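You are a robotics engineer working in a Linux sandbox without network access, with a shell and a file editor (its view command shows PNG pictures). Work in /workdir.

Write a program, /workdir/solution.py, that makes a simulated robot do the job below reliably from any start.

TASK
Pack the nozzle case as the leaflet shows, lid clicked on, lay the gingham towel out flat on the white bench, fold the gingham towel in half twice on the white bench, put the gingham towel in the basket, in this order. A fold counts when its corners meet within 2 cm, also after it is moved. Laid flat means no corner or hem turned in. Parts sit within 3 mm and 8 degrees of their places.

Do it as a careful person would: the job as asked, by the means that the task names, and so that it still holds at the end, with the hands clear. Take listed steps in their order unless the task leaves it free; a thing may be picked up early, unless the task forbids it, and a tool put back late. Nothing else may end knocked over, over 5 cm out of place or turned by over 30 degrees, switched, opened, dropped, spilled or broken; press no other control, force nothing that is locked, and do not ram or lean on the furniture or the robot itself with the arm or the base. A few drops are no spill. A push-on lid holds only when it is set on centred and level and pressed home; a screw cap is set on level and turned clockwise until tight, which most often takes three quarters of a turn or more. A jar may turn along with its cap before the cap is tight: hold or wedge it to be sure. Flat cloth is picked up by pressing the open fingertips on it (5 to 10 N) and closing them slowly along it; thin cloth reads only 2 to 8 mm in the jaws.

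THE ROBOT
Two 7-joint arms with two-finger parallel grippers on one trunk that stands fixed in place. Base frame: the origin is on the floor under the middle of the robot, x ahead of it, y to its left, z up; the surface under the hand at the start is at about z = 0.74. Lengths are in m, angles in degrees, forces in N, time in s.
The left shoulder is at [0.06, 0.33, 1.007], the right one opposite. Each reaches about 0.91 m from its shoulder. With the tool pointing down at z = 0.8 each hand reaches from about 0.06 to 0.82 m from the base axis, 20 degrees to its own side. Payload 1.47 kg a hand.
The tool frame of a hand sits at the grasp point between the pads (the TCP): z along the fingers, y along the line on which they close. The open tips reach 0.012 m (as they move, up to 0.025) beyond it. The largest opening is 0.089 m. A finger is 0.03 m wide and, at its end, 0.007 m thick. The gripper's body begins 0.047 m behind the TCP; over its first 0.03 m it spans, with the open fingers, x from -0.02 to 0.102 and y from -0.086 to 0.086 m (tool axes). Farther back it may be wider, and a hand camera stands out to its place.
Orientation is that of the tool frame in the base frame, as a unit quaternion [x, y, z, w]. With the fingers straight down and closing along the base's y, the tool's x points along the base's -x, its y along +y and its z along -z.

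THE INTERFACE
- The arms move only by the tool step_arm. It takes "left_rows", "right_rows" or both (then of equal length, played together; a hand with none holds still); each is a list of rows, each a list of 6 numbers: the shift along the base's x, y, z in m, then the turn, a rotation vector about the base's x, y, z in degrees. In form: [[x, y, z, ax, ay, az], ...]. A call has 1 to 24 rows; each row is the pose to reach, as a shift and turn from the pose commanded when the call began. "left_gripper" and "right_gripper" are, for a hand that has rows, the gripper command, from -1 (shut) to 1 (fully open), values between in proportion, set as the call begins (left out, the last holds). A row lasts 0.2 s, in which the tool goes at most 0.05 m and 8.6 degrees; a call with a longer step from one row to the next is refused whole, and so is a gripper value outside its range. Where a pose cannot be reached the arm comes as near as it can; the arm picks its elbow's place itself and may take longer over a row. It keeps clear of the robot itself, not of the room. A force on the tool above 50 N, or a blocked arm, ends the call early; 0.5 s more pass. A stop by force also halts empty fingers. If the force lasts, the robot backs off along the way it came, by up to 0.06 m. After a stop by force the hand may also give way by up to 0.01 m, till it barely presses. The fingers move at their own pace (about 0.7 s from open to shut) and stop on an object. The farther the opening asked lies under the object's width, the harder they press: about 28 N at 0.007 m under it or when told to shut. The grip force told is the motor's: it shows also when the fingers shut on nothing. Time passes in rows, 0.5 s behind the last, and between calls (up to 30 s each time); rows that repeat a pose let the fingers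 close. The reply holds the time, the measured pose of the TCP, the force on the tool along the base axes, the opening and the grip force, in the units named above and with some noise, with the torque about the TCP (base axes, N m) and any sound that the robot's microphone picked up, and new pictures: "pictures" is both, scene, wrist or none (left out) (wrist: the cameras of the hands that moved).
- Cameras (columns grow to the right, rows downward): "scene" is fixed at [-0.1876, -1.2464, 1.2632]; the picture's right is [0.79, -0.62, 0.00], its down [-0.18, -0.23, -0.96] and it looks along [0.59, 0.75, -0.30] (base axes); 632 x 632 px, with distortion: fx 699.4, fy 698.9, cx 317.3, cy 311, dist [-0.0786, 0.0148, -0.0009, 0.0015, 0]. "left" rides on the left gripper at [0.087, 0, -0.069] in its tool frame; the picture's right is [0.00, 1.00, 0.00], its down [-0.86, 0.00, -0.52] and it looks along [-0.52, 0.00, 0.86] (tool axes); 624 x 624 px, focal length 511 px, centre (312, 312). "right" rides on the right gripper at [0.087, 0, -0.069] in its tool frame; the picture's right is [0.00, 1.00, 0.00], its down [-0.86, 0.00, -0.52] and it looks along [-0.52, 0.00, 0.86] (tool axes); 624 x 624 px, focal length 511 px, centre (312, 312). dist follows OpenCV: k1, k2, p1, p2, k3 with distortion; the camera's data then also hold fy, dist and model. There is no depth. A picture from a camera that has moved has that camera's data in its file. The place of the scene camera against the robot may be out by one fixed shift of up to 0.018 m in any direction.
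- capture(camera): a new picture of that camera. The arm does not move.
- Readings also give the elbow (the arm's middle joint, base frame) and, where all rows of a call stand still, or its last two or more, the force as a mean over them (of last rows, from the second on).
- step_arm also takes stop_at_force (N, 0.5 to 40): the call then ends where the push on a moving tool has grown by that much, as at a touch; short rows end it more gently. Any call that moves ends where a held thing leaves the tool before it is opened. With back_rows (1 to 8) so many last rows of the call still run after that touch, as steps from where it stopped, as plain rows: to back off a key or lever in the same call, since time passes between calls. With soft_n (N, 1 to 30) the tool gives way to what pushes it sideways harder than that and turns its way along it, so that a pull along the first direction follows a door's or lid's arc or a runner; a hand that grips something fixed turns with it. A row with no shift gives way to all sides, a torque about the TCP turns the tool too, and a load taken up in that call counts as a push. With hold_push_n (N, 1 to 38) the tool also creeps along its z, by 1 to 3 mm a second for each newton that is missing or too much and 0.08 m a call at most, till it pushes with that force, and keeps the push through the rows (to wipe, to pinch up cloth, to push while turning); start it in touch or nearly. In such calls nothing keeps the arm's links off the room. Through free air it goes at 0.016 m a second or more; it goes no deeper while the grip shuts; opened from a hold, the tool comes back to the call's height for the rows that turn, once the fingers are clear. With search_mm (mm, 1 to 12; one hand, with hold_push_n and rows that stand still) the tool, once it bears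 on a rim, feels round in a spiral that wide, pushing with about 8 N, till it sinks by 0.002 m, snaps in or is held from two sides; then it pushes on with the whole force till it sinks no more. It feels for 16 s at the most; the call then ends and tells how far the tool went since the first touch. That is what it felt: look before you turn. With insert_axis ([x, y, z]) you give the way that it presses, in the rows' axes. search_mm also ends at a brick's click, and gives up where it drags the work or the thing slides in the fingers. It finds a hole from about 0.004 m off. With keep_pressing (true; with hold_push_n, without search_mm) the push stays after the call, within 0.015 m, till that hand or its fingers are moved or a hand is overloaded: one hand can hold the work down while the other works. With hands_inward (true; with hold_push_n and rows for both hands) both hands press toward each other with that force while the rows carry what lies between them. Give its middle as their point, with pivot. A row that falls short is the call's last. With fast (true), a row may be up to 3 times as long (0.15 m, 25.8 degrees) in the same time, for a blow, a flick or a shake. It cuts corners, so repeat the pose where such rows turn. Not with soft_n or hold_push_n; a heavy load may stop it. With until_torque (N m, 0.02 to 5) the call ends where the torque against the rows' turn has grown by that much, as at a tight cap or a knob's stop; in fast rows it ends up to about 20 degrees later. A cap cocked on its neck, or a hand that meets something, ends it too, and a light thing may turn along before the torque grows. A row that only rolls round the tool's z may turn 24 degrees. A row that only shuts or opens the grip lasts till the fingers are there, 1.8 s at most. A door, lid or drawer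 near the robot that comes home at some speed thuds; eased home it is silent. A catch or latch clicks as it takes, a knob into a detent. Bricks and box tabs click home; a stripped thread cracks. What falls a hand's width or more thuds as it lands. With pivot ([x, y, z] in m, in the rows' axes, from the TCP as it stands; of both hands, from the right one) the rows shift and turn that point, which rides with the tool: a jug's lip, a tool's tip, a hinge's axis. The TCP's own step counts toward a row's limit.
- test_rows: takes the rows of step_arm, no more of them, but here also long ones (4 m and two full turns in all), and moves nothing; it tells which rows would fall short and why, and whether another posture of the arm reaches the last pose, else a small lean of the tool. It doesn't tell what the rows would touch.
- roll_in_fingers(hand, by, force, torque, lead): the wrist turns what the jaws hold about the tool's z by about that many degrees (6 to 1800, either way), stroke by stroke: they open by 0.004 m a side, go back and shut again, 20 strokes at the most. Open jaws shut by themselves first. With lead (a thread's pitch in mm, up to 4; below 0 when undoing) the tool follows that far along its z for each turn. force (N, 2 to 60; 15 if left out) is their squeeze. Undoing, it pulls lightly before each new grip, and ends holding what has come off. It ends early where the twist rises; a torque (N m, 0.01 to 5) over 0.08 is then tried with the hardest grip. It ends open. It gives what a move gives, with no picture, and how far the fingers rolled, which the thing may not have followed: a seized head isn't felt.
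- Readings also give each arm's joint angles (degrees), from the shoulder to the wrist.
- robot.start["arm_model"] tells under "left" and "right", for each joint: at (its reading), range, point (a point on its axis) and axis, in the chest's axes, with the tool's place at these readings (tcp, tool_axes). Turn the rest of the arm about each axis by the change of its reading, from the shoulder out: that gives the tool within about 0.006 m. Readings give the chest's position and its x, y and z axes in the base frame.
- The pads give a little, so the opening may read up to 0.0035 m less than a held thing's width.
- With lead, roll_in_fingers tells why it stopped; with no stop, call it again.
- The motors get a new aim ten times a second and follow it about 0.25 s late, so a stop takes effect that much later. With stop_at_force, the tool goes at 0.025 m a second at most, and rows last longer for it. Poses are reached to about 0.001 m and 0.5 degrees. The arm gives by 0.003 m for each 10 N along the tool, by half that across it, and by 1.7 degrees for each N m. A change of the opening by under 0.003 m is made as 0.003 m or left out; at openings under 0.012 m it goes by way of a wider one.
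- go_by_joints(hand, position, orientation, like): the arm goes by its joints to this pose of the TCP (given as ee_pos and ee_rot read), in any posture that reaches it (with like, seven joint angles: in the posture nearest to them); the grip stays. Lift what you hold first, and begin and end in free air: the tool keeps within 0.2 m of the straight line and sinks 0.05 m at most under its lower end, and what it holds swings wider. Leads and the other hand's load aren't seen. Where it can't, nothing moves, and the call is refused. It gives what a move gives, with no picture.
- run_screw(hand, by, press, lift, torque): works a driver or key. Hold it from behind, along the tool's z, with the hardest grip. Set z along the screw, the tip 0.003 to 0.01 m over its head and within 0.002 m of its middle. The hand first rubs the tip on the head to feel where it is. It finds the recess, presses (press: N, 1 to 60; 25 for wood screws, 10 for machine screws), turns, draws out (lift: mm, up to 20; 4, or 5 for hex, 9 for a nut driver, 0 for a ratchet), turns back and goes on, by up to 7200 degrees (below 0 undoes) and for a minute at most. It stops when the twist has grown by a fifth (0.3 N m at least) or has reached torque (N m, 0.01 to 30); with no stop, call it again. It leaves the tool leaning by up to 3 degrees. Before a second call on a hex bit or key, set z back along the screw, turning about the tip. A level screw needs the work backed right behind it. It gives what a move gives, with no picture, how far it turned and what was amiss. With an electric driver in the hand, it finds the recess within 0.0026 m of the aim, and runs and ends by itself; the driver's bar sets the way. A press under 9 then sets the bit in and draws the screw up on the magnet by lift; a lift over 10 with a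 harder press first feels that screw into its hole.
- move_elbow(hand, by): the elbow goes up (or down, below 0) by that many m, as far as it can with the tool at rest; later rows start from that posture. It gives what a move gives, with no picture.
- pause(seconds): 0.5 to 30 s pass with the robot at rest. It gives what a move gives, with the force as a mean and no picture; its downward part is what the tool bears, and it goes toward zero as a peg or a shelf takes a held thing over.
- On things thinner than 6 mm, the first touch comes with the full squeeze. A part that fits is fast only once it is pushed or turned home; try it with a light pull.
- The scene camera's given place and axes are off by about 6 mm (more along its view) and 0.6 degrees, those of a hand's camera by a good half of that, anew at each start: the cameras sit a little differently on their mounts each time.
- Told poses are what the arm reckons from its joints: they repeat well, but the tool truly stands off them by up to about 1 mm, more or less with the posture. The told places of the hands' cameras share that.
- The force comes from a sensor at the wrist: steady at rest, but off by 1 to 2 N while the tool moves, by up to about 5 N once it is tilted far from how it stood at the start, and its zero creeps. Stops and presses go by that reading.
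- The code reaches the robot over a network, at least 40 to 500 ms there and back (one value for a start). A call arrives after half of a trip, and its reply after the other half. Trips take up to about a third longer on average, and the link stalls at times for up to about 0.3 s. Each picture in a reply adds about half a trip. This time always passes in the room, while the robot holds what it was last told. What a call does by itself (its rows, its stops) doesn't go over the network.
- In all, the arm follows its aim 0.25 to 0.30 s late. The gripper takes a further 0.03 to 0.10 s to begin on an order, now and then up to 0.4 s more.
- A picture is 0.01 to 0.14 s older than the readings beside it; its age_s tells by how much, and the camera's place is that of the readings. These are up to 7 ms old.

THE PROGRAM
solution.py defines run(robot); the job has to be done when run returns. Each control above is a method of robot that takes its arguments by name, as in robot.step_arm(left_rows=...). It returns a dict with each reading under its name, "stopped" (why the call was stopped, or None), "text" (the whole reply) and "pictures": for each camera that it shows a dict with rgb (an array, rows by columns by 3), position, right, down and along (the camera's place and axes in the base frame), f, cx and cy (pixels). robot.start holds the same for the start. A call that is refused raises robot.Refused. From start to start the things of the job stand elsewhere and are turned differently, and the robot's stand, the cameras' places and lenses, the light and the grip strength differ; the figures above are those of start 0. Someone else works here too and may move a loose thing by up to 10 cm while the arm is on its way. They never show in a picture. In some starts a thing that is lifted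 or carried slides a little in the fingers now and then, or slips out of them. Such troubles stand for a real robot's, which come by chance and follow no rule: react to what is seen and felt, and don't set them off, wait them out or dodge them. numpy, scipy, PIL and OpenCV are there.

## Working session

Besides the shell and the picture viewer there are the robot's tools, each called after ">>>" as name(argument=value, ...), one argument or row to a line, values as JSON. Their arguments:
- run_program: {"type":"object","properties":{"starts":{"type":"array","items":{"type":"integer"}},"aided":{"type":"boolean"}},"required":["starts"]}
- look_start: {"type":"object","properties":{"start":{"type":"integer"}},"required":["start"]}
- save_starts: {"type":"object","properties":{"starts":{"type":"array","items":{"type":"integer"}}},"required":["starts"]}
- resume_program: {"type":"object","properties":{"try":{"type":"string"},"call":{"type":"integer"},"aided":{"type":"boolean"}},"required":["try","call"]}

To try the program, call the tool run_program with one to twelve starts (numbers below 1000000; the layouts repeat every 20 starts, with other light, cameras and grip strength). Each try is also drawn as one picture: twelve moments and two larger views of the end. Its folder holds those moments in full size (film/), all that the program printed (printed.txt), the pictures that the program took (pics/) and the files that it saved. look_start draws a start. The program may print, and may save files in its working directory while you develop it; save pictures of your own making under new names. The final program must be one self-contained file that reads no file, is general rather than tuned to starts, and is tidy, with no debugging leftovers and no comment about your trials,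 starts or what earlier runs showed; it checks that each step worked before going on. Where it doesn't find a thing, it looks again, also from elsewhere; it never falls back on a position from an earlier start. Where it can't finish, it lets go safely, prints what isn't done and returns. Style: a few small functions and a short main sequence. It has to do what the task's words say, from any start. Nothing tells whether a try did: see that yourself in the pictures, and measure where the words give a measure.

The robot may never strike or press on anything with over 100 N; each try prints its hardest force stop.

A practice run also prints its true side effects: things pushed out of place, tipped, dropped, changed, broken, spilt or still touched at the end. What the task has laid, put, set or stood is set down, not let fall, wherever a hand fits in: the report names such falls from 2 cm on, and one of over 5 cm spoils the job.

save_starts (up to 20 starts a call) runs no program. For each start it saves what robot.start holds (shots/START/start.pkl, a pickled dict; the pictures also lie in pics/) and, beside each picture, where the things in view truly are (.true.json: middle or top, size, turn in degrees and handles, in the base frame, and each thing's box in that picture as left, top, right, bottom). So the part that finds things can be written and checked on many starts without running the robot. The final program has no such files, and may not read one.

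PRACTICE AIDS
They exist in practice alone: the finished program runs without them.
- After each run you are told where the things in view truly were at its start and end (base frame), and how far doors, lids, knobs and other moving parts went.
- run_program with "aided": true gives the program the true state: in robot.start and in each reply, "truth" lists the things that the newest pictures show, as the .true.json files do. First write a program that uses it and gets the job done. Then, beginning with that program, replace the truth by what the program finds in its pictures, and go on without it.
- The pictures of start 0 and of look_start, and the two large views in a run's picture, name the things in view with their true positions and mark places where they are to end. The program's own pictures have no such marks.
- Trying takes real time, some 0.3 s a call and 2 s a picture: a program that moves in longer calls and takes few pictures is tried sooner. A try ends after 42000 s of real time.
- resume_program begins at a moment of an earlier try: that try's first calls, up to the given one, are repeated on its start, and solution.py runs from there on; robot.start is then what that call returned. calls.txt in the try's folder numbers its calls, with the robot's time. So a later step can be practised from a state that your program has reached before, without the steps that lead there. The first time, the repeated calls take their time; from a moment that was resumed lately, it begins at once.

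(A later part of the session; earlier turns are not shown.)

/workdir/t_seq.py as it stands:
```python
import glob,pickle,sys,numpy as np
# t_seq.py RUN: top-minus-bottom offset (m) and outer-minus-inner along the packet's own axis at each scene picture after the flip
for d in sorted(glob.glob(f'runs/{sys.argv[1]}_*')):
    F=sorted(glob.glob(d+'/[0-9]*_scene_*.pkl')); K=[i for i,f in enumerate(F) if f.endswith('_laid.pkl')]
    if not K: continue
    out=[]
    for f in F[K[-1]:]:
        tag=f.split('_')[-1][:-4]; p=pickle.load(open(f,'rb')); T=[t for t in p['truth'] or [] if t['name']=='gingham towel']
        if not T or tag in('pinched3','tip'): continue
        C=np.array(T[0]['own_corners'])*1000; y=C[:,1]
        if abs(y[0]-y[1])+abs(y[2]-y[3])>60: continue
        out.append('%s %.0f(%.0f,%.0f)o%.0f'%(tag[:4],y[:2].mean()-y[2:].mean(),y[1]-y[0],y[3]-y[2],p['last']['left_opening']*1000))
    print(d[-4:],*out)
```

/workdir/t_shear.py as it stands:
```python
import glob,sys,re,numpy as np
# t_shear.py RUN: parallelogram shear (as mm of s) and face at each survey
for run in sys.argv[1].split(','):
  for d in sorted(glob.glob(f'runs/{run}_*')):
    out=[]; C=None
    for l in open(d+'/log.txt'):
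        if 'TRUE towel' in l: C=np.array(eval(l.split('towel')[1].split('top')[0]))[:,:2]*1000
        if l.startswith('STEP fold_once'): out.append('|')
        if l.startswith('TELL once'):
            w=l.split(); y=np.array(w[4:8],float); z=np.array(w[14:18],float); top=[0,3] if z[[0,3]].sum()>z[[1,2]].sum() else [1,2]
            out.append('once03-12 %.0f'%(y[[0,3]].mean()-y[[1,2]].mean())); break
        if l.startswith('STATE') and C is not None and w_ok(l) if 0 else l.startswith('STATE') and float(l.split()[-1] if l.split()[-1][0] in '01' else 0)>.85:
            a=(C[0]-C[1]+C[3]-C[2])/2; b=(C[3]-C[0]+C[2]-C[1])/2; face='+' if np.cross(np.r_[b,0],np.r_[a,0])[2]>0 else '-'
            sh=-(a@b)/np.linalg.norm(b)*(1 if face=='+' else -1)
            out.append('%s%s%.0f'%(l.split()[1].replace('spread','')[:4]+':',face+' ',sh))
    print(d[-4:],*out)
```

>>> run_program(
  starts=[1700,1701,1702,1703,1704,1706,1707,1710,1712,1713,1714,1718],
  aided=true,
)

```text
start 1700: the program ran to its end; ended at 481 s after 244 calls; force stops 0; side effects: none; picture: runs/097_start1700/film.png
truly, at the start (base frame, m): nozzle case middle [0.501, -0.333, 0.76], turned -76.0 degrees; large piping nozzle middle [0.403, -0.291, 0.764], turned -76.0 degrees; large piping nozzle middle [0.35, -0.348, 0.764], turned -76.0 degrees; large piping nozzle middle [0.424, -0.374, 0.764], turned -76.0 degrees; large piping nozzle middle [0.371, -0.431, 0.764], turned -76.0 degrees; small piping nozzle middle [0.34, -0.306, 0.759], turned -76.0 degrees; small piping nozzle middle [0.413, -0.332, 0.759], turned -76.0 degrees; small piping nozzle middle [0.361, -0.39, 0.759], turned -76.0 degrees; small piping nozzle middle [0.434, -0.416, 0.759], turned -76.0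 degrees; nozzle case lid middle [0.584, -0.312, 0.769], turned -76.0 degrees; gingham towel middle [0.454, 0.023, 0.762], its own corners [[0.441, 0.047, 0.741], [0.523, -0.1, 0.745], [0.374, -0.082, 0.741], [0.417, 0.193, 0.761]], 21% lying open; white bench top [0.596, 0.045, 0.74], turned -90.0 degrees; basket top [0.435, 0.471, 0.745], turned -93.0 degrees; draining tray middle [0.462, -0.342, 0.744], turned -76.0 degrees; nozzle leaflet middle [0.783, 0.086, 0.873], turned -85.0 degrees
truly, at the end (base frame, m): nozzle case middle [0.501, -0.333, 0.76], turned -76.0 degrees; large piping nozzle middle [0.403, -0.291, 0.764], turned -76.0 degrees; large piping nozzle middle [0.35, -0.348, 0.764], turned -76.0 degrees; large piping nozzle middle [0.424, -0.374, 0.764], turned -76.0 degrees; large piping nozzle middle [0.371, -0.431, 0.764], turned -76.0 degrees; small piping nozzle middle [0.34, -0.306, 0.759], turned -76.0 degrees; small piping nozzle middle [0.413, -0.332, 0.759], turned -76.0 degrees; small piping nozzle middle [0.361, -0.39, 0.759], turned -76.0 degrees; small piping nozzle middle [0.434, -0.416, 0.759], turned -76.0 degrees; nozzle case lid middle [0.584, -0.312, 0.769], turned -76.0 degrees; gingham towel middle [0.424, 0.484, 0.75], its own corners [[0.523, 0.397, 0.752], [0.532, 0.406, 0.753], [0.524, 0.401, 0.747], [0.524, 0.396, 0.751]], 26% lying open; white bench top [0.596, 0.045, 0.74], turned -90.0 degrees; basket top [0.435, 0.471, 0.745], turned -93.0 degrees; draining tray middle [0.462, -0.342, 0.744], turned -76.0 degrees; basket middle [0.435, 0.471, 0.762], turned -93.0 degrees; nozzle leaflet middle [0.783, 0.086, 0.873], turned -85.0 degrees
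The case is packed and shut, and the towel lies folded in the basket.

start 1701: the program ran to its end; ended at 425 s after 244 calls; force stops 0; side effects: none; picture: runs/097_start1701/film.png
truly, at the start (base frame, m): nozzle case middle [0.554, -0.339, 0.76], turned -91.0 degrees; large piping nozzle middle [0.471, -0.272, 0.764], turned -91.0 degrees; large piping nozzle middle [0.405, -0.314, 0.764], turned -91.0 degrees; large piping nozzle middle [0.469, -0.358, 0.764], turned -91.0 degrees; large piping nozzle middle [0.402, -0.4, 0.764], turned -91.0 degrees; small piping nozzle middle [0.406, -0.271, 0.759], turned -91.0 degrees; small piping nozzle middle [0.47, -0.315, 0.759], turned -91.0 degrees; small piping nozzle middle [0.404, -0.357, 0.759], turned -91.0 degrees; small piping nozzle middle [0.467, -0.401, 0.759], turned -91.0 degrees; nozzle case lid middle [0.639, -0.341, 0.769], turned -91.0 degrees; gingham towel middle [0.504, 0.023, 0.762], its own corners [[0.491, 0.047, 0.741], [0.573, -0.1, 0.745], [0.424, -0.082, 0.741], [0.467, 0.193, 0.761]], 21% lying open; white bench top [0.646, 0.045, 0.74], turned -90.0 degrees; draining tray middle [0.514, -0.338, 0.744], turned -91.0 degrees; nozzle leaflet middle [0.842, 0.038, 0.873], turned -80.0 degrees
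truly, at the end (base frame, m): nozzle case middle [0.554, -0.339, 0.76], turned -91.0 degrees; large piping nozzle middle [0.471, -0.272, 0.764], turned -91.0 degrees; large piping nozzle middle [0.405, -0.314, 0.764], turned -91.0 degrees; large piping nozzle middle [0.469, -0.358, 0.764], turned -91.0 degrees; large piping nozzle middle [0.402, -0.4, 0.764], turned -91.0 degrees; small piping nozzle middle [0.406, -0.271, 0.759], turned -91.0 degrees; small piping nozzle middle [0.47, -0.315, 0.759], turned -91.0 degrees; small piping nozzle middle [0.404, -0.357, 0.759], turned -91.0 degrees; small piping nozzle middle [0.467, -0.401, 0.759], turned -91.0 degrees; nozzle case lid middle [0.639, -0.341, 0.769], turned -91.0 degrees; gingham towel middle [0.492, 0.476, 0.751], its own corners [[0.596, 0.391, 0.747], [0.599, 0.397, 0.749], [0.595, 0.407, 0.747], [0.593, 0.406, 0.748]], 25% lying open; white bench top [0.646, 0.045, 0.74], turned -90.0 degrees; basket top [0.504, 0.457, 0.745], turned -90.0 degrees; draining tray middle [0.514, -0.338, 0.744], turned -91.0 degrees; basket middle [0.504, 0.457, 0.762], turned -90.0 degrees; nozzle leaflet middle [0.842, 0.038, 0.873], turned -80.0 degrees
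The case is packed and shut, and the towel lies folded in the basket.

start 1702: the program ran to its end; ended at 438 s after 259 calls; force stops 0; side effects: none; picture: runs/097_start1702/film.png
truly, at the start (base frame, m): nozzle case middle [0.554, -0.355, 0.76], turned -86.0 degrees; large piping nozzle middle [0.465, -0.297, 0.764], turned -86.0 degrees; large piping nozzle middle [0.403, -0.344, 0.764], turned -86.0 degrees; large piping nozzle middle [0.471, -0.382, 0.764], turned -86.0 degrees; large piping nozzle middle [0.409, -0.43, 0.764], turned -86.0 degrees; small piping nozzle middle [0.4, -0.301, 0.759], turned -86.0 degrees; small piping nozzle middle [0.468, -0.34, 0.759], turned -86.0 degrees; small piping nozzle middle [0.406, -0.387, 0.759], turned -86.0 degrees; small piping nozzle middle [0.474, -0.425, 0.759], turned -86.0 degrees; nozzle case lid middle [0.639, -0.349, 0.769], turned -86.0 degrees; gingham towel middle [0.504, 0.023, 0.762], its own corners [[0.491, 0.047, 0.741], [0.573, -0.1, 0.745], [0.424, -0.082, 0.741], [0.467, 0.193, 0.761]], 21% lying open; white bench top [0.646, 0.045, 0.74], turned -90.0 degrees; basket top [0.489, 0.397, 0.745], turned -79.0 degrees; draining tray middle [0.515, -0.358, 0.744], turned -86.0 degrees; nozzle leaflet middle [0.851, 0.082, 0.873], turned -89.0 degrees; basket middle [0.489, 0.397, 0.762], turned -79.0 degrees
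truly, at the end (base frame, m): nozzle case middle [0.554, -0.355, 0.76], turned -86.0 degrees; large piping nozzle middle [0.465, -0.297, 0.764], turned -86.0 degrees; large piping nozzle middle [0.403, -0.344, 0.764], turned -86.0 degrees; large piping nozzle middle [0.471, -0.382, 0.764], turned -86.0 degrees; large piping nozzle middle [0.409, -0.43, 0.764], turned -86.0 degrees; small piping nozzle middle [0.4, -0.301, 0.759], turned -86.0 degrees; small piping nozzle middle [0.468, -0.34, 0.759], turned -86.0 degrees; small piping nozzle middle [0.406, -0.387, 0.759], turned -86.0 degrees; small piping nozzle middle [0.474, -0.425, 0.759], turned -86.0 degrees; nozzle case lid middle [0.639, -0.349, 0.769], turned -86.0 degrees; gingham towel middle [0.483, 0.394, 0.749], its own corners [[0.604, 0.336, 0.754], [0.601, 0.341, 0.755], [0.599, 0.336, 0.746], [0.603, 0.333, 0.753]], 26% lying open; white bench top [0.646, 0.045, 0.74], turned -90.0 degrees; basket top [0.489, 0.397, 0.745], turned -79.0 degrees; draining tray middle [0.515, -0.358, 0.744], turned -86.0 degrees; basket middle [0.489, 0.397, 0.762], turned -79.0 degrees
The case is packed and shut, and the towel lies folded in the basket.

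start 1703: the program ran to its end; ended at 504 s after 319 calls; force stops 0; side effects: none; picture: runs/097_start1703/film.png
truly, at the start (base frame, m): nozzle case middle [0.501, -0.38, 0.76], turned -90.0 degrees; large piping nozzle middle [0.416, -0.315, 0.764], turned -90.0 degrees; large piping nozzle middle [0.351, -0.358, 0.764], turned -90.0 degrees; large piping nozzle middle [0.416, -0.401, 0.764], turned -90.0 degrees; large piping nozzle middle [0.351, -0.444, 0.764], turned -90.0 degrees; small piping nozzle middle [0.351, -0.315, 0.759], turned -90.0 degrees; small piping nozzle middle [0.416, -0.358, 0.759], turned -90.0 degrees; small piping nozzle middle [0.351, -0.401, 0.759], turned -90.0 degrees; small piping nozzle middle [0.416, -0.444, 0.759], turned -90.0 degrees; nozzle case lid middle [0.586, -0.38, 0.769], turned -90.0 degrees; gingham towel middle [0.454, -0.027, 0.762], its own corners [[0.441, -0.002, 0.741], [0.523, -0.15, 0.745], [0.374, -0.132, 0.741], [0.417, 0.143, 0.761]], 21% lying open; white bench top [0.596, -0.005, 0.74], turned -90.0 degrees; draining tray middle [0.461, -0.38, 0.744], turned -90.0 degrees
truly, at the end (base frame, m): nozzle case middle [0.501, -0.38, 0.76], turned -90.0 degrees; large piping nozzle middle [0.416, -0.315, 0.764], turned -90.0 degrees; large piping nozzle middle [0.351, -0.358, 0.764], turned -90.0 degrees; large piping nozzle middle [0.416, -0.401, 0.764], turned -90.0 degrees; large piping nozzle middle [0.351, -0.444, 0.764], turned -90.0 degrees; small piping nozzle middle [0.351, -0.315, 0.759], turned -90.0 degrees; small piping nozzle middle [0.416, -0.358, 0.759], turned -90.0 degrees; small piping nozzle middle [0.351, -0.401, 0.759], turned -90.0 degrees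; small piping nozzle middle [0.416, -0.444, 0.759], turned -90.0 degrees; nozzle case lid middle [0.586, -0.38, 0.769], turned -90.0 degrees; gingham towel middle [0.443, 0.408, 0.75], its own corners [[0.555, 0.335, 0.759], [0.556, 0.355, 0.76], [0.557, 0.338, 0.746], [0.558, 0.337, 0.757]], 26% lying open; white bench top [0.596, -0.005, 0.74], turned -90.0 degrees; basket top [0.452, 0.423, 0.745], turned -82.0 degrees; draining tray middle [0.461, -0.38, 0.744], turned -90.0 degrees; basket middle [0.452, 0.423, 0.762], turned -82.0 degrees; nozzle leaflet middle [0.792, 0.028, 0.873], turned -95.0 degrees
The case is packed and shut, and the towel lies folded in the basket.

start 1704: the program ran to its end; ended at 477 s after 281 calls; force stops 0; side effects: none; picture: runs/097_start1704/film.png
truly, at the start (base frame, m): nozzle case middle [0.503, -0.43, 0.76], turned -88.0 degrees; large piping nozzle middle [0.416, -0.369, 0.764], turned -88.0 degrees; large piping nozzle middle [0.353, -0.414, 0.764], turned -88.0 degrees; large piping nozzle middle [0.419, -0.455, 0.764], turned -88.0 degrees; large piping nozzle middle [0.356, -0.5, 0.764], turned -88.0 degrees; small piping nozzle middle [0.351, -0.371, 0.759], turned -88.0 degrees; small piping nozzle middle [0.418, -0.412, 0.759], turned -88.0 degrees; small piping nozzle middle [0.354, -0.457, 0.759], turned -88.0 degrees; small piping nozzle middle [0.421, -0.498, 0.759], turned -88.0 degrees; nozzle case lid middle [0.588, -0.427, 0.769], turned -88.0 degrees; gingham towel middle [0.454, -0.077, 0.762], its own corners [[0.441, -0.052, 0.741], [0.523, -0.2, 0.745], [0.374, -0.182, 0.741], [0.417, 0.093, 0.761]], 21% lying open; white bench top [0.596, -0.055, 0.74], turned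 -90.0 degrees; basket top [0.484, 0.351, 0.745], turned -87.0 degrees; draining tray middle [0.463, -0.432, 0.744], turned -88.0 degrees; nozzle leaflet middle [0.756, -0.03, 0.873], turned -81.0 degrees; basket middle [0.484, 0.351, 0.762], turned -87.0 degrees
truly, at the end (base frame, m): nozzle case middle [0.503, -0.43, 0.76], turned -88.0 degrees; large piping nozzle middle [0.416, -0.369, 0.764], turned -88.0 degrees; large piping nozzle middle [0.353, -0.414, 0.764], turned -88.0 degrees; large piping nozzle middle [0.419, -0.455, 0.764], turned -88.0 degrees; large piping nozzle middle [0.356, -0.5, 0.764], turned -88.0 degrees; small piping nozzle middle [0.351, -0.371, 0.759], turned -88.0 degrees; small piping nozzle middle [0.418, -0.412, 0.759], turned -88.0 degrees; small piping nozzle middle [0.354, -0.457, 0.759], turned -88.0 degrees; small piping nozzle middle [0.421, -0.498, 0.759], turned -88.0 degrees; nozzle case lid middle [0.588, -0.427, 0.769], turned -88.0 degrees; gingham towel middle [0.474, 0.354, 0.748], its own corners [[0.586, 0.276, 0.754], [0.589, 0.289, 0.756], [0.587, 0.281, 0.746], [0.589, 0.278, 0.753]], 26% lying open; white bench top [0.596, -0.055, 0.74], turned -90.0 degrees; basket top [0.484, 0.351, 0.745], turned -87.0 degrees; draining tray middle [0.463, -0.432, 0.744], turned -88.0 degrees; nozzle leaflet middle [0.756, -0.03, 0.873], turned -81.0 degrees; basket middle [0.484, 0.351, 0.762], turned -87.0 degrees
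The case is packed and shut, and the towel lies folded in the basket.

start 1706: the program ran to its end; ended at 398 s after 229 calls; force stops 0; side effects: none; picture: runs/097_start1706/film.png
truly, at the start (base frame, m): nozzle case middle [0.504, -0.207, 0.76], turned -94.0 degrees; large piping nozzle middle [0.423, -0.138, 0.764], turned -94.0 degrees; large piping nozzle middle [0.355, -0.177, 0.764], turned -94.0 degrees; large piping nozzle middle [0.417, -0.224, 0.764], turned -94.0 degrees; large piping nozzle middle [0.35, -0.263, 0.764], turned -94.0 degrees; small piping nozzle middle [0.358, -0.134, 0.759], turned -94.0 degrees; small piping nozzle middle [0.42, -0.181, 0.759], turned -94.0 degrees; small piping nozzle middle [0.352, -0.22, 0.759], turned -94.0 degrees; small piping nozzle middle [0.415, -0.267, 0.759], turned -94.0 degrees; nozzle case lid middle [0.588, -0.213, 0.769], turned -94.0 degrees; gingham towel middle [0.454, 0.123, 0.762], its own corners [[0.441, 0.148, 0.741], [0.523, 0.0, 0.745], [0.374, 0.018, 0.741], [0.417, 0.293, 0.761]], 21% lying open; white bench top [0.596, 0.145, 0.74], turned -90.0 degrees; draining tray middle [0.464, -0.205, 0.744], turned -94.0 degrees; nozzle leaflet middle [0.773, 0.165, 0.873], turned -100.0 degrees
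truly, at the end (base frame, m): nozzle case middle [0.504, -0.207, 0.76], turned -94.0 degrees; large piping nozzle middle [0.423, -0.138, 0.764], turned -94.0 degrees; large piping nozzle middle [0.355, -0.177, 0.764], turned -94.0 degrees; large piping nozzle middle [0.417, -0.224, 0.764], turned -94.0 degrees; large piping nozzle middle [0.35, -0.263, 0.764], turned -94.0 degrees; small piping nozzle middle [0.358, -0.134, 0.759], turned -94.0 degrees; small piping nozzle middle [0.42, -0.181, 0.759], turned -94.0 degrees; small piping nozzle middle [0.352, -0.22, 0.759], turned -94.0 degrees; small piping nozzle middle [0.415, -0.267, 0.759], turned -94.0 degrees; nozzle case lid middle [0.588, -0.213, 0.769], turned -94.0 degrees; gingham towel middle [0.463, 0.569, 0.748], its own corners [[0.573, 0.49, 0.754], [0.575, 0.498, 0.754], [0.577, 0.497, 0.75], [0.577, 0.492, 0.754]], 27% lying open; white bench top [0.596, 0.145, 0.74], turned -90.0 degrees; basket top [0.476, 0.564, 0.745], turned -90.0 degrees; draining tray middle [0.464, -0.205, 0.744], turned -94.0 degrees; basket middle [0.476, 0.564, 0.762], turned -90.0 degrees; nozzle leaflet middle [0.773, 0.165, 0.873], turned -100.0 degrees
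The case is packed and shut, and the towel lies folded in the basket.

start 1707: the program ran to its end; ended at 485 s after 263 calls; force stops 0; side effects: none; picture: runs/097_start1707/film.png
truly, at the start (base frame, m): nozzle case middle [0.501, -0.234, 0.76], turned -92.0 degrees; large piping nozzle middle [0.418, -0.167, 0.764], turned -92.0 degrees; large piping nozzle middle [0.352, -0.208, 0.764], turned -92.0 degrees; large piping nozzle middle [0.415, -0.253, 0.764], turned -92.0 degrees; large piping nozzle middle [0.349, -0.294, 0.764], turned -92.0 degrees; small piping nozzle middle [0.353, -0.165, 0.759], turned -92.0 degrees; small piping nozzle middle [0.417, -0.21, 0.759], turned -92.0 degrees; small piping nozzle middle [0.35, -0.251, 0.759], turned -92.0 degrees; small piping nozzle middle [0.414, -0.296, 0.759], turned -92.0 degrees; nozzle case lid middle [0.586, -0.237, 0.769], turned -92.0 degrees; gingham towel middle [0.454, 0.123, 0.762], its own corners [[0.441, 0.147, 0.741], [0.523, 0.0, 0.745], [0.374, 0.018, 0.741], [0.417, 0.293, 0.761]], 21% lying open; white bench top [0.596, 0.145, 0.74], turned -90.0 degrees; basket top [0.471, 0.506, 0.745], turned -98.0 degrees; draining tray middle [0.461, -0.233, 0.744], turned -92.0 degrees; nozzle leaflet middle [0.778, 0.161, 0.873], turned -90.0 degrees
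truly, at the end (base frame, m): nozzle case middle [0.508, -0.239, 0.76], turned -92.0 degrees; large piping nozzle middle [0.359, -0.212, 0.764], turned -92.0 degrees; small piping nozzle middle [0.36, -0.169, 0.759], turned -92.0 degrees; small piping nozzle middle [0.424, -0.214, 0.759], turned -92.0 degrees; small piping nozzle middle [0.357, -0.255, 0.759], turned -92.0 degrees; nozzle case lid middle [0.593, -0.241, 0.769], turned -92.0 degrees; gingham towel middle [0.456, 0.507, 0.749], its own corners [[0.563, 0.42, 0.752], [0.565, 0.428, 0.755], [0.559, 0.423, 0.748], [0.561, 0.42, 0.75]], 26% lying open; white bench top [0.596, 0.145, 0.74], turned -90.0 degrees; basket top [0.471, 0.506, 0.745], turned -98.0 degrees; draining tray middle [0.468, -0.237, 0.744], turned -92.0 degrees; basket middle [0.471, 0.506, 0.762], turned -98.0 degrees; nozzle leaflet middle [0.778, 0.161, 0.873], turned -90.0 degrees
The case is packed and shut, and the towel lies folded in the basket.

start 1710: the program ran to its end; ended at 455 s after 258 calls; force stops 0; side effects: none; picture: runs/097_start1710/film.png
truly, at the start (base frame, m): nozzle case middle [0.554, -0.278, 0.76], turned -92.0 degrees; large piping nozzle middle [0.472, -0.21, 0.764], turned -92.0 degrees; large piping nozzle middle [0.405, -0.25, 0.764], turned -92.0 degrees; large piping nozzle middle [0.468, -0.296, 0.764], turned -92.0 degrees; large piping nozzle middle [0.402, -0.336, 0.764], turned -92.0 degrees; small piping nozzle middle [0.407, -0.207, 0.759], turned -92.0 degrees; small piping nozzle middle [0.47, -0.253, 0.759], turned -92.0 degrees; small piping nozzle middle [0.403, -0.293, 0.759], turned -92.0 degrees; small piping nozzle middle [0.466, -0.338,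 0.759], turned -92.0 degrees; nozzle case lid middle [0.639, -0.281, 0.769], turned -92.0 degrees; gingham towel middle [0.504, 0.073, 0.762], its own corners [[0.491, 0.098, 0.741], [0.573, -0.05, 0.745], [0.424, -0.032, 0.741], [0.467, 0.243, 0.761]], 21% lying open; white bench top [0.646, 0.095, 0.74], turned -90.0 degrees; draining tray middle [0.514, -0.276, 0.744], turned -92.0 degrees
truly, at the end (base frame, m): nozzle case middle [0.554, -0.279, 0.76], turned -92.0 degrees; large piping nozzle middle [0.472, -0.211, 0.764], turned -92.0 degrees; large piping nozzle middle [0.405, -0.252, 0.764], turned -92.0 degrees; large piping nozzle middle [0.469, -0.297, 0.764], turned -92.0 degrees; large piping nozzle middle [0.402, -0.337, 0.764], turned -92.0 degrees; small piping nozzle middle [0.407, -0.209, 0.759], turned -92.0 degrees; small piping nozzle middle [0.47, -0.254, 0.759], turned -92.0 degrees; small piping nozzle middle [0.404, -0.294, 0.759], turned -92.0 degrees; small piping nozzle middle [0.467, -0.34, 0.759], turned -92.0 degrees; nozzle case lid middle [0.639, -0.282, 0.769], turned -92.0 degrees; gingham towel middle [0.464, 0.459, 0.749], its own corners [[0.576, 0.386, 0.754], [0.584, 0.399, 0.754], [0.575, 0.389, 0.746], [0.575, 0.386, 0.752]], 25% lying open; white bench top [0.646, 0.095, 0.74], turned -90.0 degrees; basket top [0.479, 0.448, 0.745], turned -85.0 degrees; draining tray middle [0.514, -0.277, 0.744], turned -92.0 degrees; basket middle [0.479, 0.448, 0.762], turned -85.0 degrees; nozzle leaflet middle [0.805, 0.079, 0.873], turned -83.0 degrees
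The case is packed and shut, and the towel lies folded in the basket.

start 1712: the program ran to its end; ended at 543 s after 321 calls; force stops 0; side effects: nz towel is still touched; picture: runs/097_start1712/film.png
truly, at the start (base frame, m): nozzle case middle [0.605, -0.347, 0.76], turned -91.0 degrees; large piping nozzle middle [0.521, -0.281, 0.764], turned -91.0 degrees; large piping nozzle middle [0.455, -0.323, 0.764], turned -91.0 degrees; large piping nozzle middle [0.52, -0.367, 0.764], turned -91.0 degrees; large piping nozzle middle [0.454, -0.409, 0.764], turned -91.0 degrees; small piping nozzle middle [0.456, -0.28, 0.759], turned -91.0 degrees; small piping nozzle middle [0.52, -0.324, 0.759], turned -91.0 degrees; small piping nozzle middle [0.455, -0.366, 0.759], turned -91.0 degrees; small piping nozzle middle [0.519, -0.41, 0.759], turned -91.0 degrees; nozzle case lid middle [0.69, -0.348, 0.769], turned -91.0 degrees; gingham towel middle [0.554, -0.027, 0.762], its own corners [[0.541, -0.002, 0.741], [0.623, -0.15, 0.745], [0.474, -0.132, 0.741], [0.517, 0.143, 0.761]], 21% lying open; white bench top [0.696, -0.005, 0.74], turned -90.0 degrees; draining tray middle [0.565, -0.346, 0.744], turned -91.0 degrees; basket middle [0.534, 0.402, 0.762], turned -83.0 degrees
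truly, at the end (base frame, m): nozzle case middle [0.605, -0.347, 0.76], turned -91.0 degrees; large piping nozzle middle [0.521, -0.281, 0.764], turned -91.0 degrees; large piping nozzle middle [0.455, -0.323, 0.764], turned -91.0 degrees; large piping nozzle middle [0.52, -0.367, 0.764], turned -91.0 degrees; large piping nozzle middle [0.454, -0.409, 0.764], turned -91.0 degrees; small piping nozzle middle [0.456, -0.28, 0.759], turned -91.0 degrees; small piping nozzle middle [0.52, -0.324, 0.759], turned -91.0 degrees; small piping nozzle middle [0.455, -0.366, 0.759], turned -91.0 degrees; small piping nozzle middle [0.519, -0.41, 0.759], turned -91.0 degrees; nozzle case lid middle [0.69, -0.348, 0.769], turned -91.0 degrees; gingham towel middle [0.526, 0.402, 0.753], its own corners [[0.635, 0.341, 0.747], [0.638, 0.345, 0.748], [0.64, 0.32, 0.746], [0.647, 0.344, 0.755]], 24% lying open; white bench top [0.696, -0.005, 0.74], turned -90.0 degrees; basket top [0.534, 0.402, 0.745], turned -83.0 degrees; basket middle [0.534, 0.402, 0.762], turned -83.0 degrees; purple t-shirt middle [0.871, 0.435, 0.776], its own corners (two of the hem, then the upper outer ends) [[0.876, 0.356, 0.745], [0.869, 0.428, 0.745], [0.972, 0.481, 0.745], [0.794, 0.382, 0.745]], the middle of its top edge [0.898, 0.519, 0.749], 20% lying open; washing tub middle [0.882, 0.432, 0.782], turned -1.0 degrees
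timeout

start 1713: the program ran to its end; ended at 541 s after 286 calls; force stops 0; side effects: none; picture: runs/097_start1713/film.png
truly, at the start (base frame, m): nozzle case middle [0.453, -0.385, 0.76], turned -93.0 degrees; large piping nozzle middle [0.372, -0.316, 0.764], turned -93.0 degrees; large piping nozzle middle [0.305, -0.355, 0.764], turned -93.0 degrees; large piping nozzle middle [0.367, -0.402, 0.764], turned -93.0 degrees; large piping nozzle middle [0.3, -0.441, 0.764], turned -93.0 degrees; small piping nozzle middle [0.307, -0.312, 0.759], turned -93.0 degrees; small piping nozzle middle [0.37, -0.359, 0.759], turned -93.0 degrees; small piping nozzle middle [0.302, -0.398, 0.759], turned -93.0 degrees; small piping nozzle middle [0.365, -0.445, 0.759], turned -93.0 degrees; nozzle case lid middle [0.538, -0.39, 0.769], turned -93.0 degrees; gingham towel middle [0.404, -0.027, 0.762], its own corners [[0.391, -0.003, 0.741], [0.473, -0.15, 0.745], [0.324, -0.132, 0.741], [0.367, 0.143, 0.761]], 21% lying open; white bench top [0.546, -0.005, 0.74], turned -90.0 degrees; basket top [0.399, 0.371, 0.745], turned -89.0 degrees; draining tray middle [0.413, -0.383, 0.744], turned -93.0 degrees; nozzle leaflet middle [0.716, -0.041, 0.873], turned -84.0 degrees
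truly, at the end (base frame, m): nozzle case middle [0.453, -0.385, 0.76], turned -93.0 degrees; large piping nozzle middle [0.372, -0.316, 0.764], turned -93.0 degrees; large piping nozzle middle [0.305, -0.355, 0.764], turned -93.0 degrees; large piping nozzle middle [0.367, -0.402, 0.764], turned -93.0 degrees; large piping nozzle middle [0.3, -0.441, 0.764], turned -93.0 degrees; small piping nozzle middle [0.307, -0.312, 0.759], turned -93.0 degrees; small piping nozzle middle [0.37, -0.359, 0.759], turned -93.0 degrees; small piping nozzle middle [0.302, -0.398, 0.759], turned -93.0 degrees; small piping nozzle middle [0.365, -0.445, 0.759], turned -93.0 degrees; nozzle case lid middle [0.538, -0.39, 0.769], turned -93.0 degrees; gingham towel middle [0.5, -0.036, 0.747], its own corners [[0.304, 0.095, 0.752], [0.437, -0.133, 0.741], [0.441, -0.217, 0.748], [0.544, 0.203, 0.759]], 45% lying open; white bench top [0.546, -0.005, 0.74], turned -90.0 degrees; draining tray middle [0.413, -0.383, 0.744], turned -93.0 degrees; basket middle [0.399, 0.371, 0.762], turned -89.0 degrees; nozzle leaflet middle [0.716, -0.041, 0.873], turned -84.0 degrees
timeout

start 1714: the program ran to its end; ended at 545 s after 279 calls; force stops 0; side effects: nz towel is still touched; picture: runs/097_start1714/film.png
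truly, at the start (base frame, m): nozzle case middle [0.651, -0.28, 0.76], turned -90.0 degrees; large piping nozzle middle [0.566, -0.216, 0.764], turned -90.0 degrees; large piping nozzle middle [0.501, -0.259, 0.764], turned -90.0 degrees; large piping nozzle middle [0.566, -0.302, 0.764], turned -90.0 degrees; large piping nozzle middle [0.501, -0.345, 0.764], turned -90.0 degrees; small piping nozzle middle [0.501, -0.216, 0.759], turned -90.0 degrees; small piping nozzle middle [0.566, -0.259, 0.759], turned -90.0 degrees; small piping nozzle middle [0.501, -0.302, 0.759], turned -90.0 degrees; small piping nozzle middle [0.566, -0.345, 0.759], turned -90.0 degrees; nozzle case lid middle [0.736, -0.28, 0.769], turned -90.0 degrees; gingham towel middle [0.604, 0.073, 0.762], its own corners [[0.591, 0.097, 0.741], [0.673, -0.05, 0.745], [0.524, -0.032, 0.741], [0.567, 0.243, 0.761]], 21% lying open; white bench top [0.746, 0.095, 0.74], turned -90.0 degrees; basket top [0.591, 0.497, 0.745], turned -88.0 degrees; draining tray middle [0.611, -0.28, 0.744], turned -90.0 degrees
truly, at the end (base frame, m): nozzle case middle [0.651, -0.28, 0.76], turned -90.0 degrees; large piping nozzle middle [0.566, -0.216, 0.764], turned -90.0 degrees; large piping nozzle middle [0.501, -0.259, 0.764], turned -90.0 degrees; large piping nozzle middle [0.566, -0.302, 0.764], turned -90.0 degrees; large piping nozzle middle [0.501, -0.345, 0.764], turned -90.0 degrees; small piping nozzle middle [0.501, -0.216, 0.759], turned -90.0 degrees; small piping nozzle middle [0.566, -0.259, 0.759], turned -90.0 degrees; small piping nozzle middle [0.501, -0.302, 0.759], turned -90.0 degrees; small piping nozzle middle [0.566, -0.345, 0.759], turned -90.0 degrees; nozzle case lid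 middle [0.736, -0.28, 0.769], turned -90.0 degrees; gingham towel middle [0.563, 0.133, 0.753], its own corners [[0.648, 0.036, 0.741], [0.662, 0.053, 0.743], [0.632, 0.01, 0.745], [0.66, 0.046, 0.748]], 24% lying open; white bench top [0.746, 0.095, 0.74], turned -90.0 degrees; draining tray middle [0.611, -0.28, 0.744], turned -90.0 degrees; basket middle [0.591, 0.497, 0.762], turned -88.0 degrees; nozzle leaflet middle [0.951, 0.118, 0.873], turned -86.0 degrees
timeout

start 1718: the program ran to its end; ended at 426 s after 229 calls; force stops 0; side effects: none; picture: runs/097_start1718/film.png
truly, at the start (base frame, m): nozzle case middle [0.45, -0.24, 0.76], turned -89.0 degrees; large piping nozzle middle [0.365, -0.176, 0.764], turned -89.0 degrees; large piping nozzle middle [0.3, -0.22, 0.764], turned -89.0 degrees; large piping nozzle middle [0.366, -0.262, 0.764], turned -89.0 degrees; large piping nozzle middle [0.301, -0.306, 0.764], turned -89.0 degrees; small piping nozzle middle [0.3, -0.177, 0.759], turned -89.0 degrees; small piping nozzle middle [0.365, -0.219, 0.759], turned -89.0 degrees; small piping nozzle middle [0.301, -0.263, 0.759], turned -89.0 degrees; small piping nozzle middle [0.366, -0.305, 0.759], turned -89.0 degrees; nozzle case lid middle [0.535, -0.239, 0.769], turned -89.0 degrees; gingham towel middle [0.404, 0.123, 0.762], its own corners [[0.391, 0.148, 0.741], [0.473, 0.0, 0.745], [0.324, 0.018, 0.741], [0.367, 0.293, 0.761]], 21% lying open; white bench top [0.546, 0.145, 0.74], turned -90.0 degrees; basket top [0.413, 0.528, 0.745], turned -89.0 degrees; draining tray middle [0.41, -0.24, 0.744], turned -89.0 degrees; nozzle leaflet middle [0.714, 0.114, 0.873], turned -99.0 degrees
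truly, at the end (base frame, m): nozzle case middle [0.45, -0.24, 0.76], turned -89.0 degrees; large piping nozzle middle [0.365, -0.176, 0.764], turned -89.0 degrees; large piping nozzle middle [0.3, -0.22, 0.764], turned -89.0 degrees; large piping nozzle middle [0.366, -0.262, 0.764], turned -89.0 degrees; large piping nozzle middle [0.301, -0.306, 0.764], turned -89.0 degrees; small piping nozzle middle [0.3, -0.177, 0.759], turned -89.0 degrees; small piping nozzle middle [0.365, -0.219, 0.759], turned -89.0 degrees; small piping nozzle middle [0.301, -0.263, 0.759], turned -89.0 degrees; nozzle case lid middle [0.535, -0.239, 0.769], turned -89.0 degrees; gingham towel middle [0.403, 0.537, 0.749], its own corners [[0.515, 0.459, 0.75], [0.515, 0.467, 0.751], [0.513, 0.466, 0.746], [0.514, 0.462, 0.748]], 25% lying open; basket top [0.413, 0.528, 0.745], turned -89.0 degrees; draining tray middle [0.41, -0.24, 0.744], turned -89.0 degrees; nozzle leaflet middle [0.714, 0.114, 0.873], turned -99.0 degrees; basket middle [0.413, 0.528, 0.762], turned -89.0 degrees
The case is packed and shut, and the towel lies folded in the basket.
```

```bash
cd /workdir; python3 sum4.py 097; python3 t_seq.py 097; python3 t_shear.py 097 | sed 's/ f1.*squa/ squa/'
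```

```text
1700 start:.21 f1:.88 n1:.99 flat:.96 
   once y155,161,-156,-160 x1,2,-2,0 z4,4,2,4 Y3.6 X4.8 pull[.08] LAID 9/11 y-2,5,0,-3 x-2,4,-2,0 z9,9,1,7 cr3.6/2.8 end4.0 BASKET 13/13 y-3,6,1,-4 x-3,6,-2,-2 z12,13,7,11
1701 start:.21 [pd] f1miss:.21 f1:.91 n1:.99 flat:.98 
   once y155,158,-157,-156 x4,2,-6,-2 z10,10,7,10 Y2.8 X5.2 pull[.36] LAID 9/10 y-5,-4,4,4 x0,1,-1,1 z9,10,6,9 cr3.2/3.2 end3.6 BASKET 16/16 y-9,-3,7,6 x0,3,-1,-3 z7,9,7,8
1702 start:.21 f1:.89 n1:.98 flat:.97 
   once y152,158,-148,-162 x6,-1,-2,-2 z8,9,1,10 Y3.5 X7.3 pull[-.07] LAID 10/14 y-2,3,4,-6 x0,1,-1,1 z12,12,1,11 cr3.5/2.4 end4.1 BASKET 8/10 y0,4,0,-4 x2,-1,-3,1 z14,15,6,13
1703 start:.21 f1:.89 n1:.98 flat:1 
   once y155,159,-157,-158 x3,2,-3,-3 z2,1,3,9 Y2.9 X6.7 pull[-.00] LAID 10/14 y-2,6,0,-2 x-4,2,0,0 z13,13,1,10 fold2miss:.25 cr10.1/2.4 end10.1 BASKET 20/22 y-6,14,-3,-4 x-2,0,0,2 z19,20,6,17
1704 start:.21 f1:.91 n1:.99 flat:1 
   once y157,159,-158,-158 x3,1,-3,-1 z2,1,4,12 Y3.1 X6.4 pull[-.07] LAID 14/16 y-4,9,-2,-3 x-4,2,0,1 z12,13,2,12 cr3.6/2.0 end3.9 BASKET 13/13 y-5,8,0,-3 x-2,1,-1,1 z14,16,6,13
1706 start:.21 f1:.90 n1:.99 flat:.99 
   once y154,158,-156,-158 x5,8,-9,-4 z4,3,4,6 Y2.8 X6.9 pull[-.04] LAID 11/11 y-4,4,1,-2 x-4,3,-1,2 z10,11,5,11 cr3.6/2.0 end3.6 BASKET 8/9 y-4,4,3,-2 x-2,0,2,2 z14,14,10,14
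1707 start:.21 f1:.85 n1:.99 flat:1 
   once y154,160,-155,-160 x3,-1,-2,-1 z4,4,6,10 Y2.8 X7.1 pull[-.02] LAID 9/10 y-2,5,1,-4 x0,2,-2,0 z7,10,3,6 cr2.8/2.8 fold2miss:.24 cr3.7/3.7 end3.7 BASKET 9/10 y-3,5,0,-3 x1,3,-3,-1 z12,15,8,10
1710 start:.21 f1:.98 n1:.99 flat:.98 
   once y154,161,-156,-158 x4,0,-2,-2 z2,1,2,8 Y2.8 X6.8 pull[-.07] LAID 14/19 y-1,7,-2,-5 x-2,6,-2,-2 z15,16,1,9 cr4.0/2.8 end4.4 BASKET 16/16 y-4,9,-1,-4 x-2,6,-2,-2 z14,14,6,12
1712 start:.21 f1:.88 n1:.99 flat:1 
   once y-158,-157,158,158 x-1,1,2,-1 z5,8,13,1 !fold_again missed a layer of the towel pull[] [pd] fold2miss:.50 
   once y-161,-156,160,156 x0,2,-4,2 z4,8,11,1 !fold_again missed a layer of the towel pull[] [pd] fold2miss:.50 
   once y-160,-156,160,157 x0,2,-2,0 z4,8,12,1 Y2.9 X3.6 pull[.01] LAID 11/25 y-4,1,-2,5 x-2,0,-2,4 z2,5,6,24 cr3.2/2.2 end4.0 !TIMEOUT
1713 start:.21 f1:.88 n1:.99 flat:.98 
   once y155,157,-152,-160 x5,3,-2,-5 z3,2,1,13 Y3.6 X6.7 !fold_again a pose was out of reach pull[] [pd] fold2miss:.39 fold2miss:.39 f1:.43 f1:.57 f1:.45 !TIMEOUT
1714 start:.21 f1:.91 n1:.99 flat:1 
   once y-158,-156,159,156 x-2,0,2,0 z1,5,13,1 !fold_again missed a layer of the towel pull[] [pd] fold2miss:.51 
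   once y-163,-154,163,153 x-3,1,-4,5 z1,5,11,1 Y2.4 X3.7 pull[-.35 -.31 -.30 -.25 -.14] LAID 51/51 y-1,19,-29,12 x-2,6,-10,6 z1,3,6,8 cr3.1/2.0 !TIMEOUT
1718 start:.21 f1:.98 n1:.99 flat:.97 
   once y154,160,-154,-160 x4,-1,-2,-2 z9,10,2,9 Y3.5 X6.8 pull[.32] LAID 8/8 y-4,4,1,-2 x-1,0,0,1 z5,6,1,4 cr3.5/4.8 end4.0 BASKET 8/8 y-4,4,2,-2 x1,1,-1,0 z10,11,6,8
1700 laid 3(7,-3)o18 crea 1(4,-6)o4 hand 2(4,-5)o4 hang 2(6,-4)o4 hang 1(5,-5)o4 bask 3(9,-5)o88
1701 laid -8(1,0)o18 crea -8(0,-2)o3 hand -10(1,-2)o3 hang -10(0,-2)o3 hang -12(6,-2)o4 bask -12(6,-1)o89
1702 laid 2(5,-10)o18 crea 0(5,-10)o4 hand 1(6,-10)o4 hang 0(6,-11)o4 hang 4(6,-2)o4 bask 4(5,-3)o89
1703 laid 3(8,-2)o18 crea 4(7,-1)o10 hand 4(10,-1)o10 hang 4(11,-1)o10 hang 8(19,-1)o10 bask 8(20,-1)o89
1704 laid 5(13,-1)o18 crea 4(10,-1)o4 hand 4(12,-2)o4 hang 3(12,-2)o4 hang 4(14,-2)o4 bask 3(13,-3)o88
1706 laid 0(8,-3)o18 crea 0(5,-5)o4 hand 0(5,-5)o4 hang -0(8,-5)o4 hang -1(7,-5)o4 bask -0(8,-5)o88
1707 laid 3(7,-5)o18 crea 2(6,-5)o3 crea 2(7,-5)o4 hand 2(7,-6)o4 hang 4(9,-5)o4 hang 2(8,-3)o4 bask 2(8,-3)o89
1710 laid 6(8,-3)o18 crea 2(4,-3)o4 hand 3(5,-3)o4 hang 4(7,-3)o4 hang 4(10,-3)o4 bask 5(13,-3)o89
1712 laid -3(5,7)o18 crea -1(3,5)o3 hand -1(4,6)o3 hang 2(3,6)o3 hang 11(4,24)o4
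1714 crea 16(16,33)o3 hand 16(17,36)o3
1718 laid 0(8,-3)o18 crea -0(7,-4)o4 hand 0(7,-5)o4 hang -2(8,-5)o4 hang -2(6,-5)o4 bask -1(8,-4)o88
1700 squa:+ -18 flat:+ -18 | once03-12 -5
1701 squa:+ -9 flat:+ -7 | once03-12 -1
1702 squa:+ -11 flat:+ -11 | once03-12 -10
1703 squa:+ -4 flat:+ -1 | once03-12 -2
1704 squa:+ -2 flat:+ -2 | once03-12 -1
1706 squa:+ -9 flat:+ -7 | once03-12 -3
1707 squa:+ -6 flat:+ -5 | once03-12 -6
1710 squa:+ -7 flat:+ -7 | once03-12 -4
1712 squa:+ -3 flat:+ -1 | once03-12 -0
1713 squa:+ -9 flat:+ -7 | once03-12 -5
1714 squa:+ -4 flat:+ -2 | once03-12 -2
1718 squa:+ -12 flat:+ -13 | once03-12 -6
```

```bash
cd /workdir; for s in 1712 1714; do awk '/STEP fold_again/{p=1} /STEP stow/{p=0} p' runs/097_start$s/log.txt | grep -E "TELL|w0.000|SETBACK|corner_shift" | cut -c1-170; echo; done; awk '/STEP fold_again/{p=1} /STEP put_down/{p=0} p' runs/097_start1713/log.txt | tail -22 | cut -c1-220
```

```text
  > corner_shift ( [0.3981 0.1558] 133.5498 0.7480) = [ 0.0017 -0.002 ]
    319.8 r[0.41, 0.1429, 0.7667]y358 F[0.1, -1.3, 10.1] o2.5 e[0.2, -0.16, 1.21] w0.000 {'hold_push_n': 10} 
SETBACK fold_again Setback('missed a layer of the towel')
TELL seen (2,-2|)
TELL pull 
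TELL once 321/321 y -161 -156 160 156 x 0 2 -4 2 z 4 8 11 1 t18 o 88.9 88.9
  > corner_shift ( [0.391  0.1636] 135.2524 0.7480) = [ 0.0001 -0.0048]
    366.8 r[0.4012, 0.1494, 0.7668]y361 F[-0.1, 0.1, 10.2] o2.9 e[0.18, -0.15, 1.21] w0.000 {'hold_push_n': 10} 
SETBACK fold_again Setback('missed a layer of the towel')
TELL seen (0,-5|)
TELL pull 
TELL once 320/320 y -160 -156 160 157 x 0 2 -2 0 z 4 8 12 1 t18 o 88.9 88.9
  > corner_shift ( [0.3848 0.17  ] 136.5141 0.7480) = [ 0.0012 -0.0048]
    412.7 r[0.3964, 0.1532, 0.7665]y362 F[0.7, -0.6, 9.8] o3.6 e[0.17, -0.14, 1.21] w0.000 {'hold_push_n': 10} 
  > corner_shift ( [0.6009 0.1847] 46.5141 0.7450) = [ 0.0017 -0.001 ]
    426.5 l[0.5689, 0.183, 0.7703]y202 F[-0.7, -0.6, 1.7] o2.9 e[0.23, 0.3, 1.25] w0.000  
TELL shut -10,-1,15 -4,-2,10 o 2.9 3.6
  > corner_shift ( [0.3605 0.0198] -133.4859 0.7480 0.0600) = [-0.0283  0.015 ]
  > corner_shift ( [0.5875 0.0108] -43.4859 0.7440 0.0600) = [-0.0227 -0.0046]
TELL seen (1,-5|) (2,-1|3,-1) (-28,15|) (-23,-5|-2,-1)
TELL pull s-0.43 0.01@37/11
TELL laid 11/25 y -4 1 -2 5 x -2 0 -2 4 z 2 5 6 24 t32 o 17.6 17.6

  > corner_shift ( [0.4567 0.2012] 133.0748 0.7480) = [-0.0028  0.0004]
    331.1 r[0.4646, 0.1903, 0.7666]y358 F[-0.1, -0.9, 9.4] o3.7 e[0.23, -0.14, 1.15] w0.000 {'hold_push_n': 10} 
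  > corner_shift ( [0.6843 0.2026] 43.0748 0.7450) = [0.0038 0.0013]
    346.5 l[0.6532, 0.206, 0.769]y198 F[-0.3, -0.3, 0.4] o2.0 e[0.28, 0.35, 1.21] w0.000  
  > corner_shift ( [0.6881 0.2039] 43.0748 0.7450) = [ 0.0004 -0.0012]
    359.1 l[0.6555, 0.1999, 0.7694]y198 F[0.0, -0.5, 1.3] o2.0 e[0.28, 0.35, 1.21] w0.000  
SETBACK fold_again Setback('missed a layer of the towel')
TELL seen (-3,0|) (4,1|-0,-1) (0,-1|5,-6)
TELL pull 
TELL once 326/326 y -163 -154 163 153 x -3 1 -4 5 z 1 5 11 1 t22 o 88.4 88.7
  > corner_shift ( [0.4565 0.207 ] 137.5908 0.7480) = [-0.006  -0.0027]
    405.2 r[0.4607, 0.1928, 0.7674]y362 F[0.8, -1.4, 9.7] o8.2 e[0.23, -0.13, 1.15] w0.000 {'hold_push_n': 10} 
  > corner_shift ( [0.6663 0.2255] 47.5908 0.7450) = [ 0.0108 -0.0066]
    420.2 l[0.6432, 0.2176, 0.7704]y202 F[0.0, -0.6, 1.6] o2.0 e[0.27, 0.34, 1.22] w0.000  
  > corner_shift ( [0.6771 0.2189] 47.5908 0.7450) = [ 0.0018 -0.0026]
    432.8 l[0.6471, 0.2116, 0.7707]y202 F[0.2, -0.2, 3.3] o2.4 e[0.27, 0.34, 1.22] w0.000  
TELL shut -1,5,26 1,-9,1 o 2.4 3.7
  > corner_shift ( [0.4429 0.025 ] -132.4092 0.7480 0.0600) = [-0.014   0.0172]
  > corner_shift ( [0.6639 0.02  ] -42.4092 0.7440 0.0600) = [-0.0096 -0.0078]
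TELL seen (-6,-3|) (11,-7|3,-4) (2,-3|5,-7) (-14,17|) (-10,-8|-6,-10)
TELL pull s-0.45 -0.35@43/24 -0.31@40/24 -0.30@37/24 -0.25@32/24 -0.14@27/23
TELL laid 51/51 y -1 19 -29 12 x -2 6 -10 6 z 1 3 6 8 t28 o 18.4 17.7

     TRUE towel [[0.522, 0.127, 0.742], [0.521, 0.128, 0.741], [0.504, -0.181, 0.741], [0.501, -0.188, 0.752]] top 0.757 open 0.5
    332.0 r[0.3464, 0.0514, 0.8811]y380 F[-0.1, -0.2, 0.5] o6.7 e[0.08, -0.29, 1.3]   
    333.8 l[0.474, 0.1757, 0.8499]y196 F[0.0, 0.2, -0.1] o49.9 e[0.11, 0.32, 1.3] w0.050  
    334.7 l[0.465, 0.169, 0.8306]y199 F[0.0, 0.0, 0.0] o49.9 e[0.12, 0.31, 1.3] w0.050  
  > corner_shift ( [0.512  0.1311] 44.5165 0.7450) = [ 0.0089 -0.0081]
    337.2 l[0.4786, 0.1461, 0.8196]y200 F[0.1, 0.1, 0.2] o49.9 e[0.13, 0.28, 1.29]   
    340.0 l[0.4868, 0.1235, 0.7793]y199 F[0.0, 0.0, 0.0] o49.9 e[0.16, 0.24, 1.27]  {'stop_at_force': 4} 
  > touch_down ( {l:[  0.4908   0.1123   0.758  199.5165  -0.      30.    ]}) = True
    341.3 l[0.4871, 0.1241, 0.7742]y200 F[-0.1, -0.1, 0.1] o30.0 e[0.17, 0.24, 1.27] w0.030  
    342.5 l[0.4858, 0.1245, 0.7709]y199 F[0.0, -0.1, 0.1] o14.9 e[0.17, 0.23, 1.27] w0.015  
    343.7 l[0.4872, 0.1238, 0.7692]y199 F[0.0, 0.1, 1.3] o3.6 e[0.17, 0.23, 1.27] w0.000  
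TELL shut -4,0,13 -2,1,12 o 3.6 6.7
    346.7 l[0.4964, 0.2121, 0.8936]y180 F[-0.2, -0.2, -0.4] o3.1 e[0.11, 0.32, 1.3] r[0.3012, 0.1969, 0.8926]y360 F[0.1, -0.1, 0.7] o6.7 e[0.14, -0.24, 1.28]   
    349.3 l[0.4922, 0.1062, 0.8689]y180 F[-0.1, 0.0, -0.3] o3.1 e[0.12, 0.27, 1.29] r[0.2955, 0.1004, 0.867]y359 F[-0.2, 0.1, 0.5] o6.7 e[0.09, -0.28, 1.3]   
    350.8 l[0.491, 0.049, 0.8334]y179 F[-0.1, -0.1, -0.2] o3.1 e[0.14, 0.21, 1.27] r[0.2951, 0.0454, 0.834]y360 F[-0.4, -0.1, 0.5] o6.7 e[0.09, -0.29, 1.3]   
  > corner_shift ( [0.2689 0.0027] -135.4835 0.7480 0.0600) = [-0.0026  0.0127]
  > corner_shift ( [ 0.5059 -0.0143] -45.4835 0.7440 0.0600) = [-0.0052 -0.002 ]
    355.6 l[0.4771, 0.0207, 0.8069]y174 F[-0.2, -0.2, -0.3] o3.1 e[0.12, 0.12, 1.21] r[0.2795, 0.0433, 0.8058]y353 F[-0.4, 0.1, 0.6] o6.7 e[0.04, -0.21, 1.28]   
MISS fold_again a pose was out of reach
SETBACK fold_again Setback('a pose was out of reach')
TELL seen (-4,-1|) (9,-8|1,-4) (-3,13|) (-5,-2|-2,-1)
TELL pull 
```

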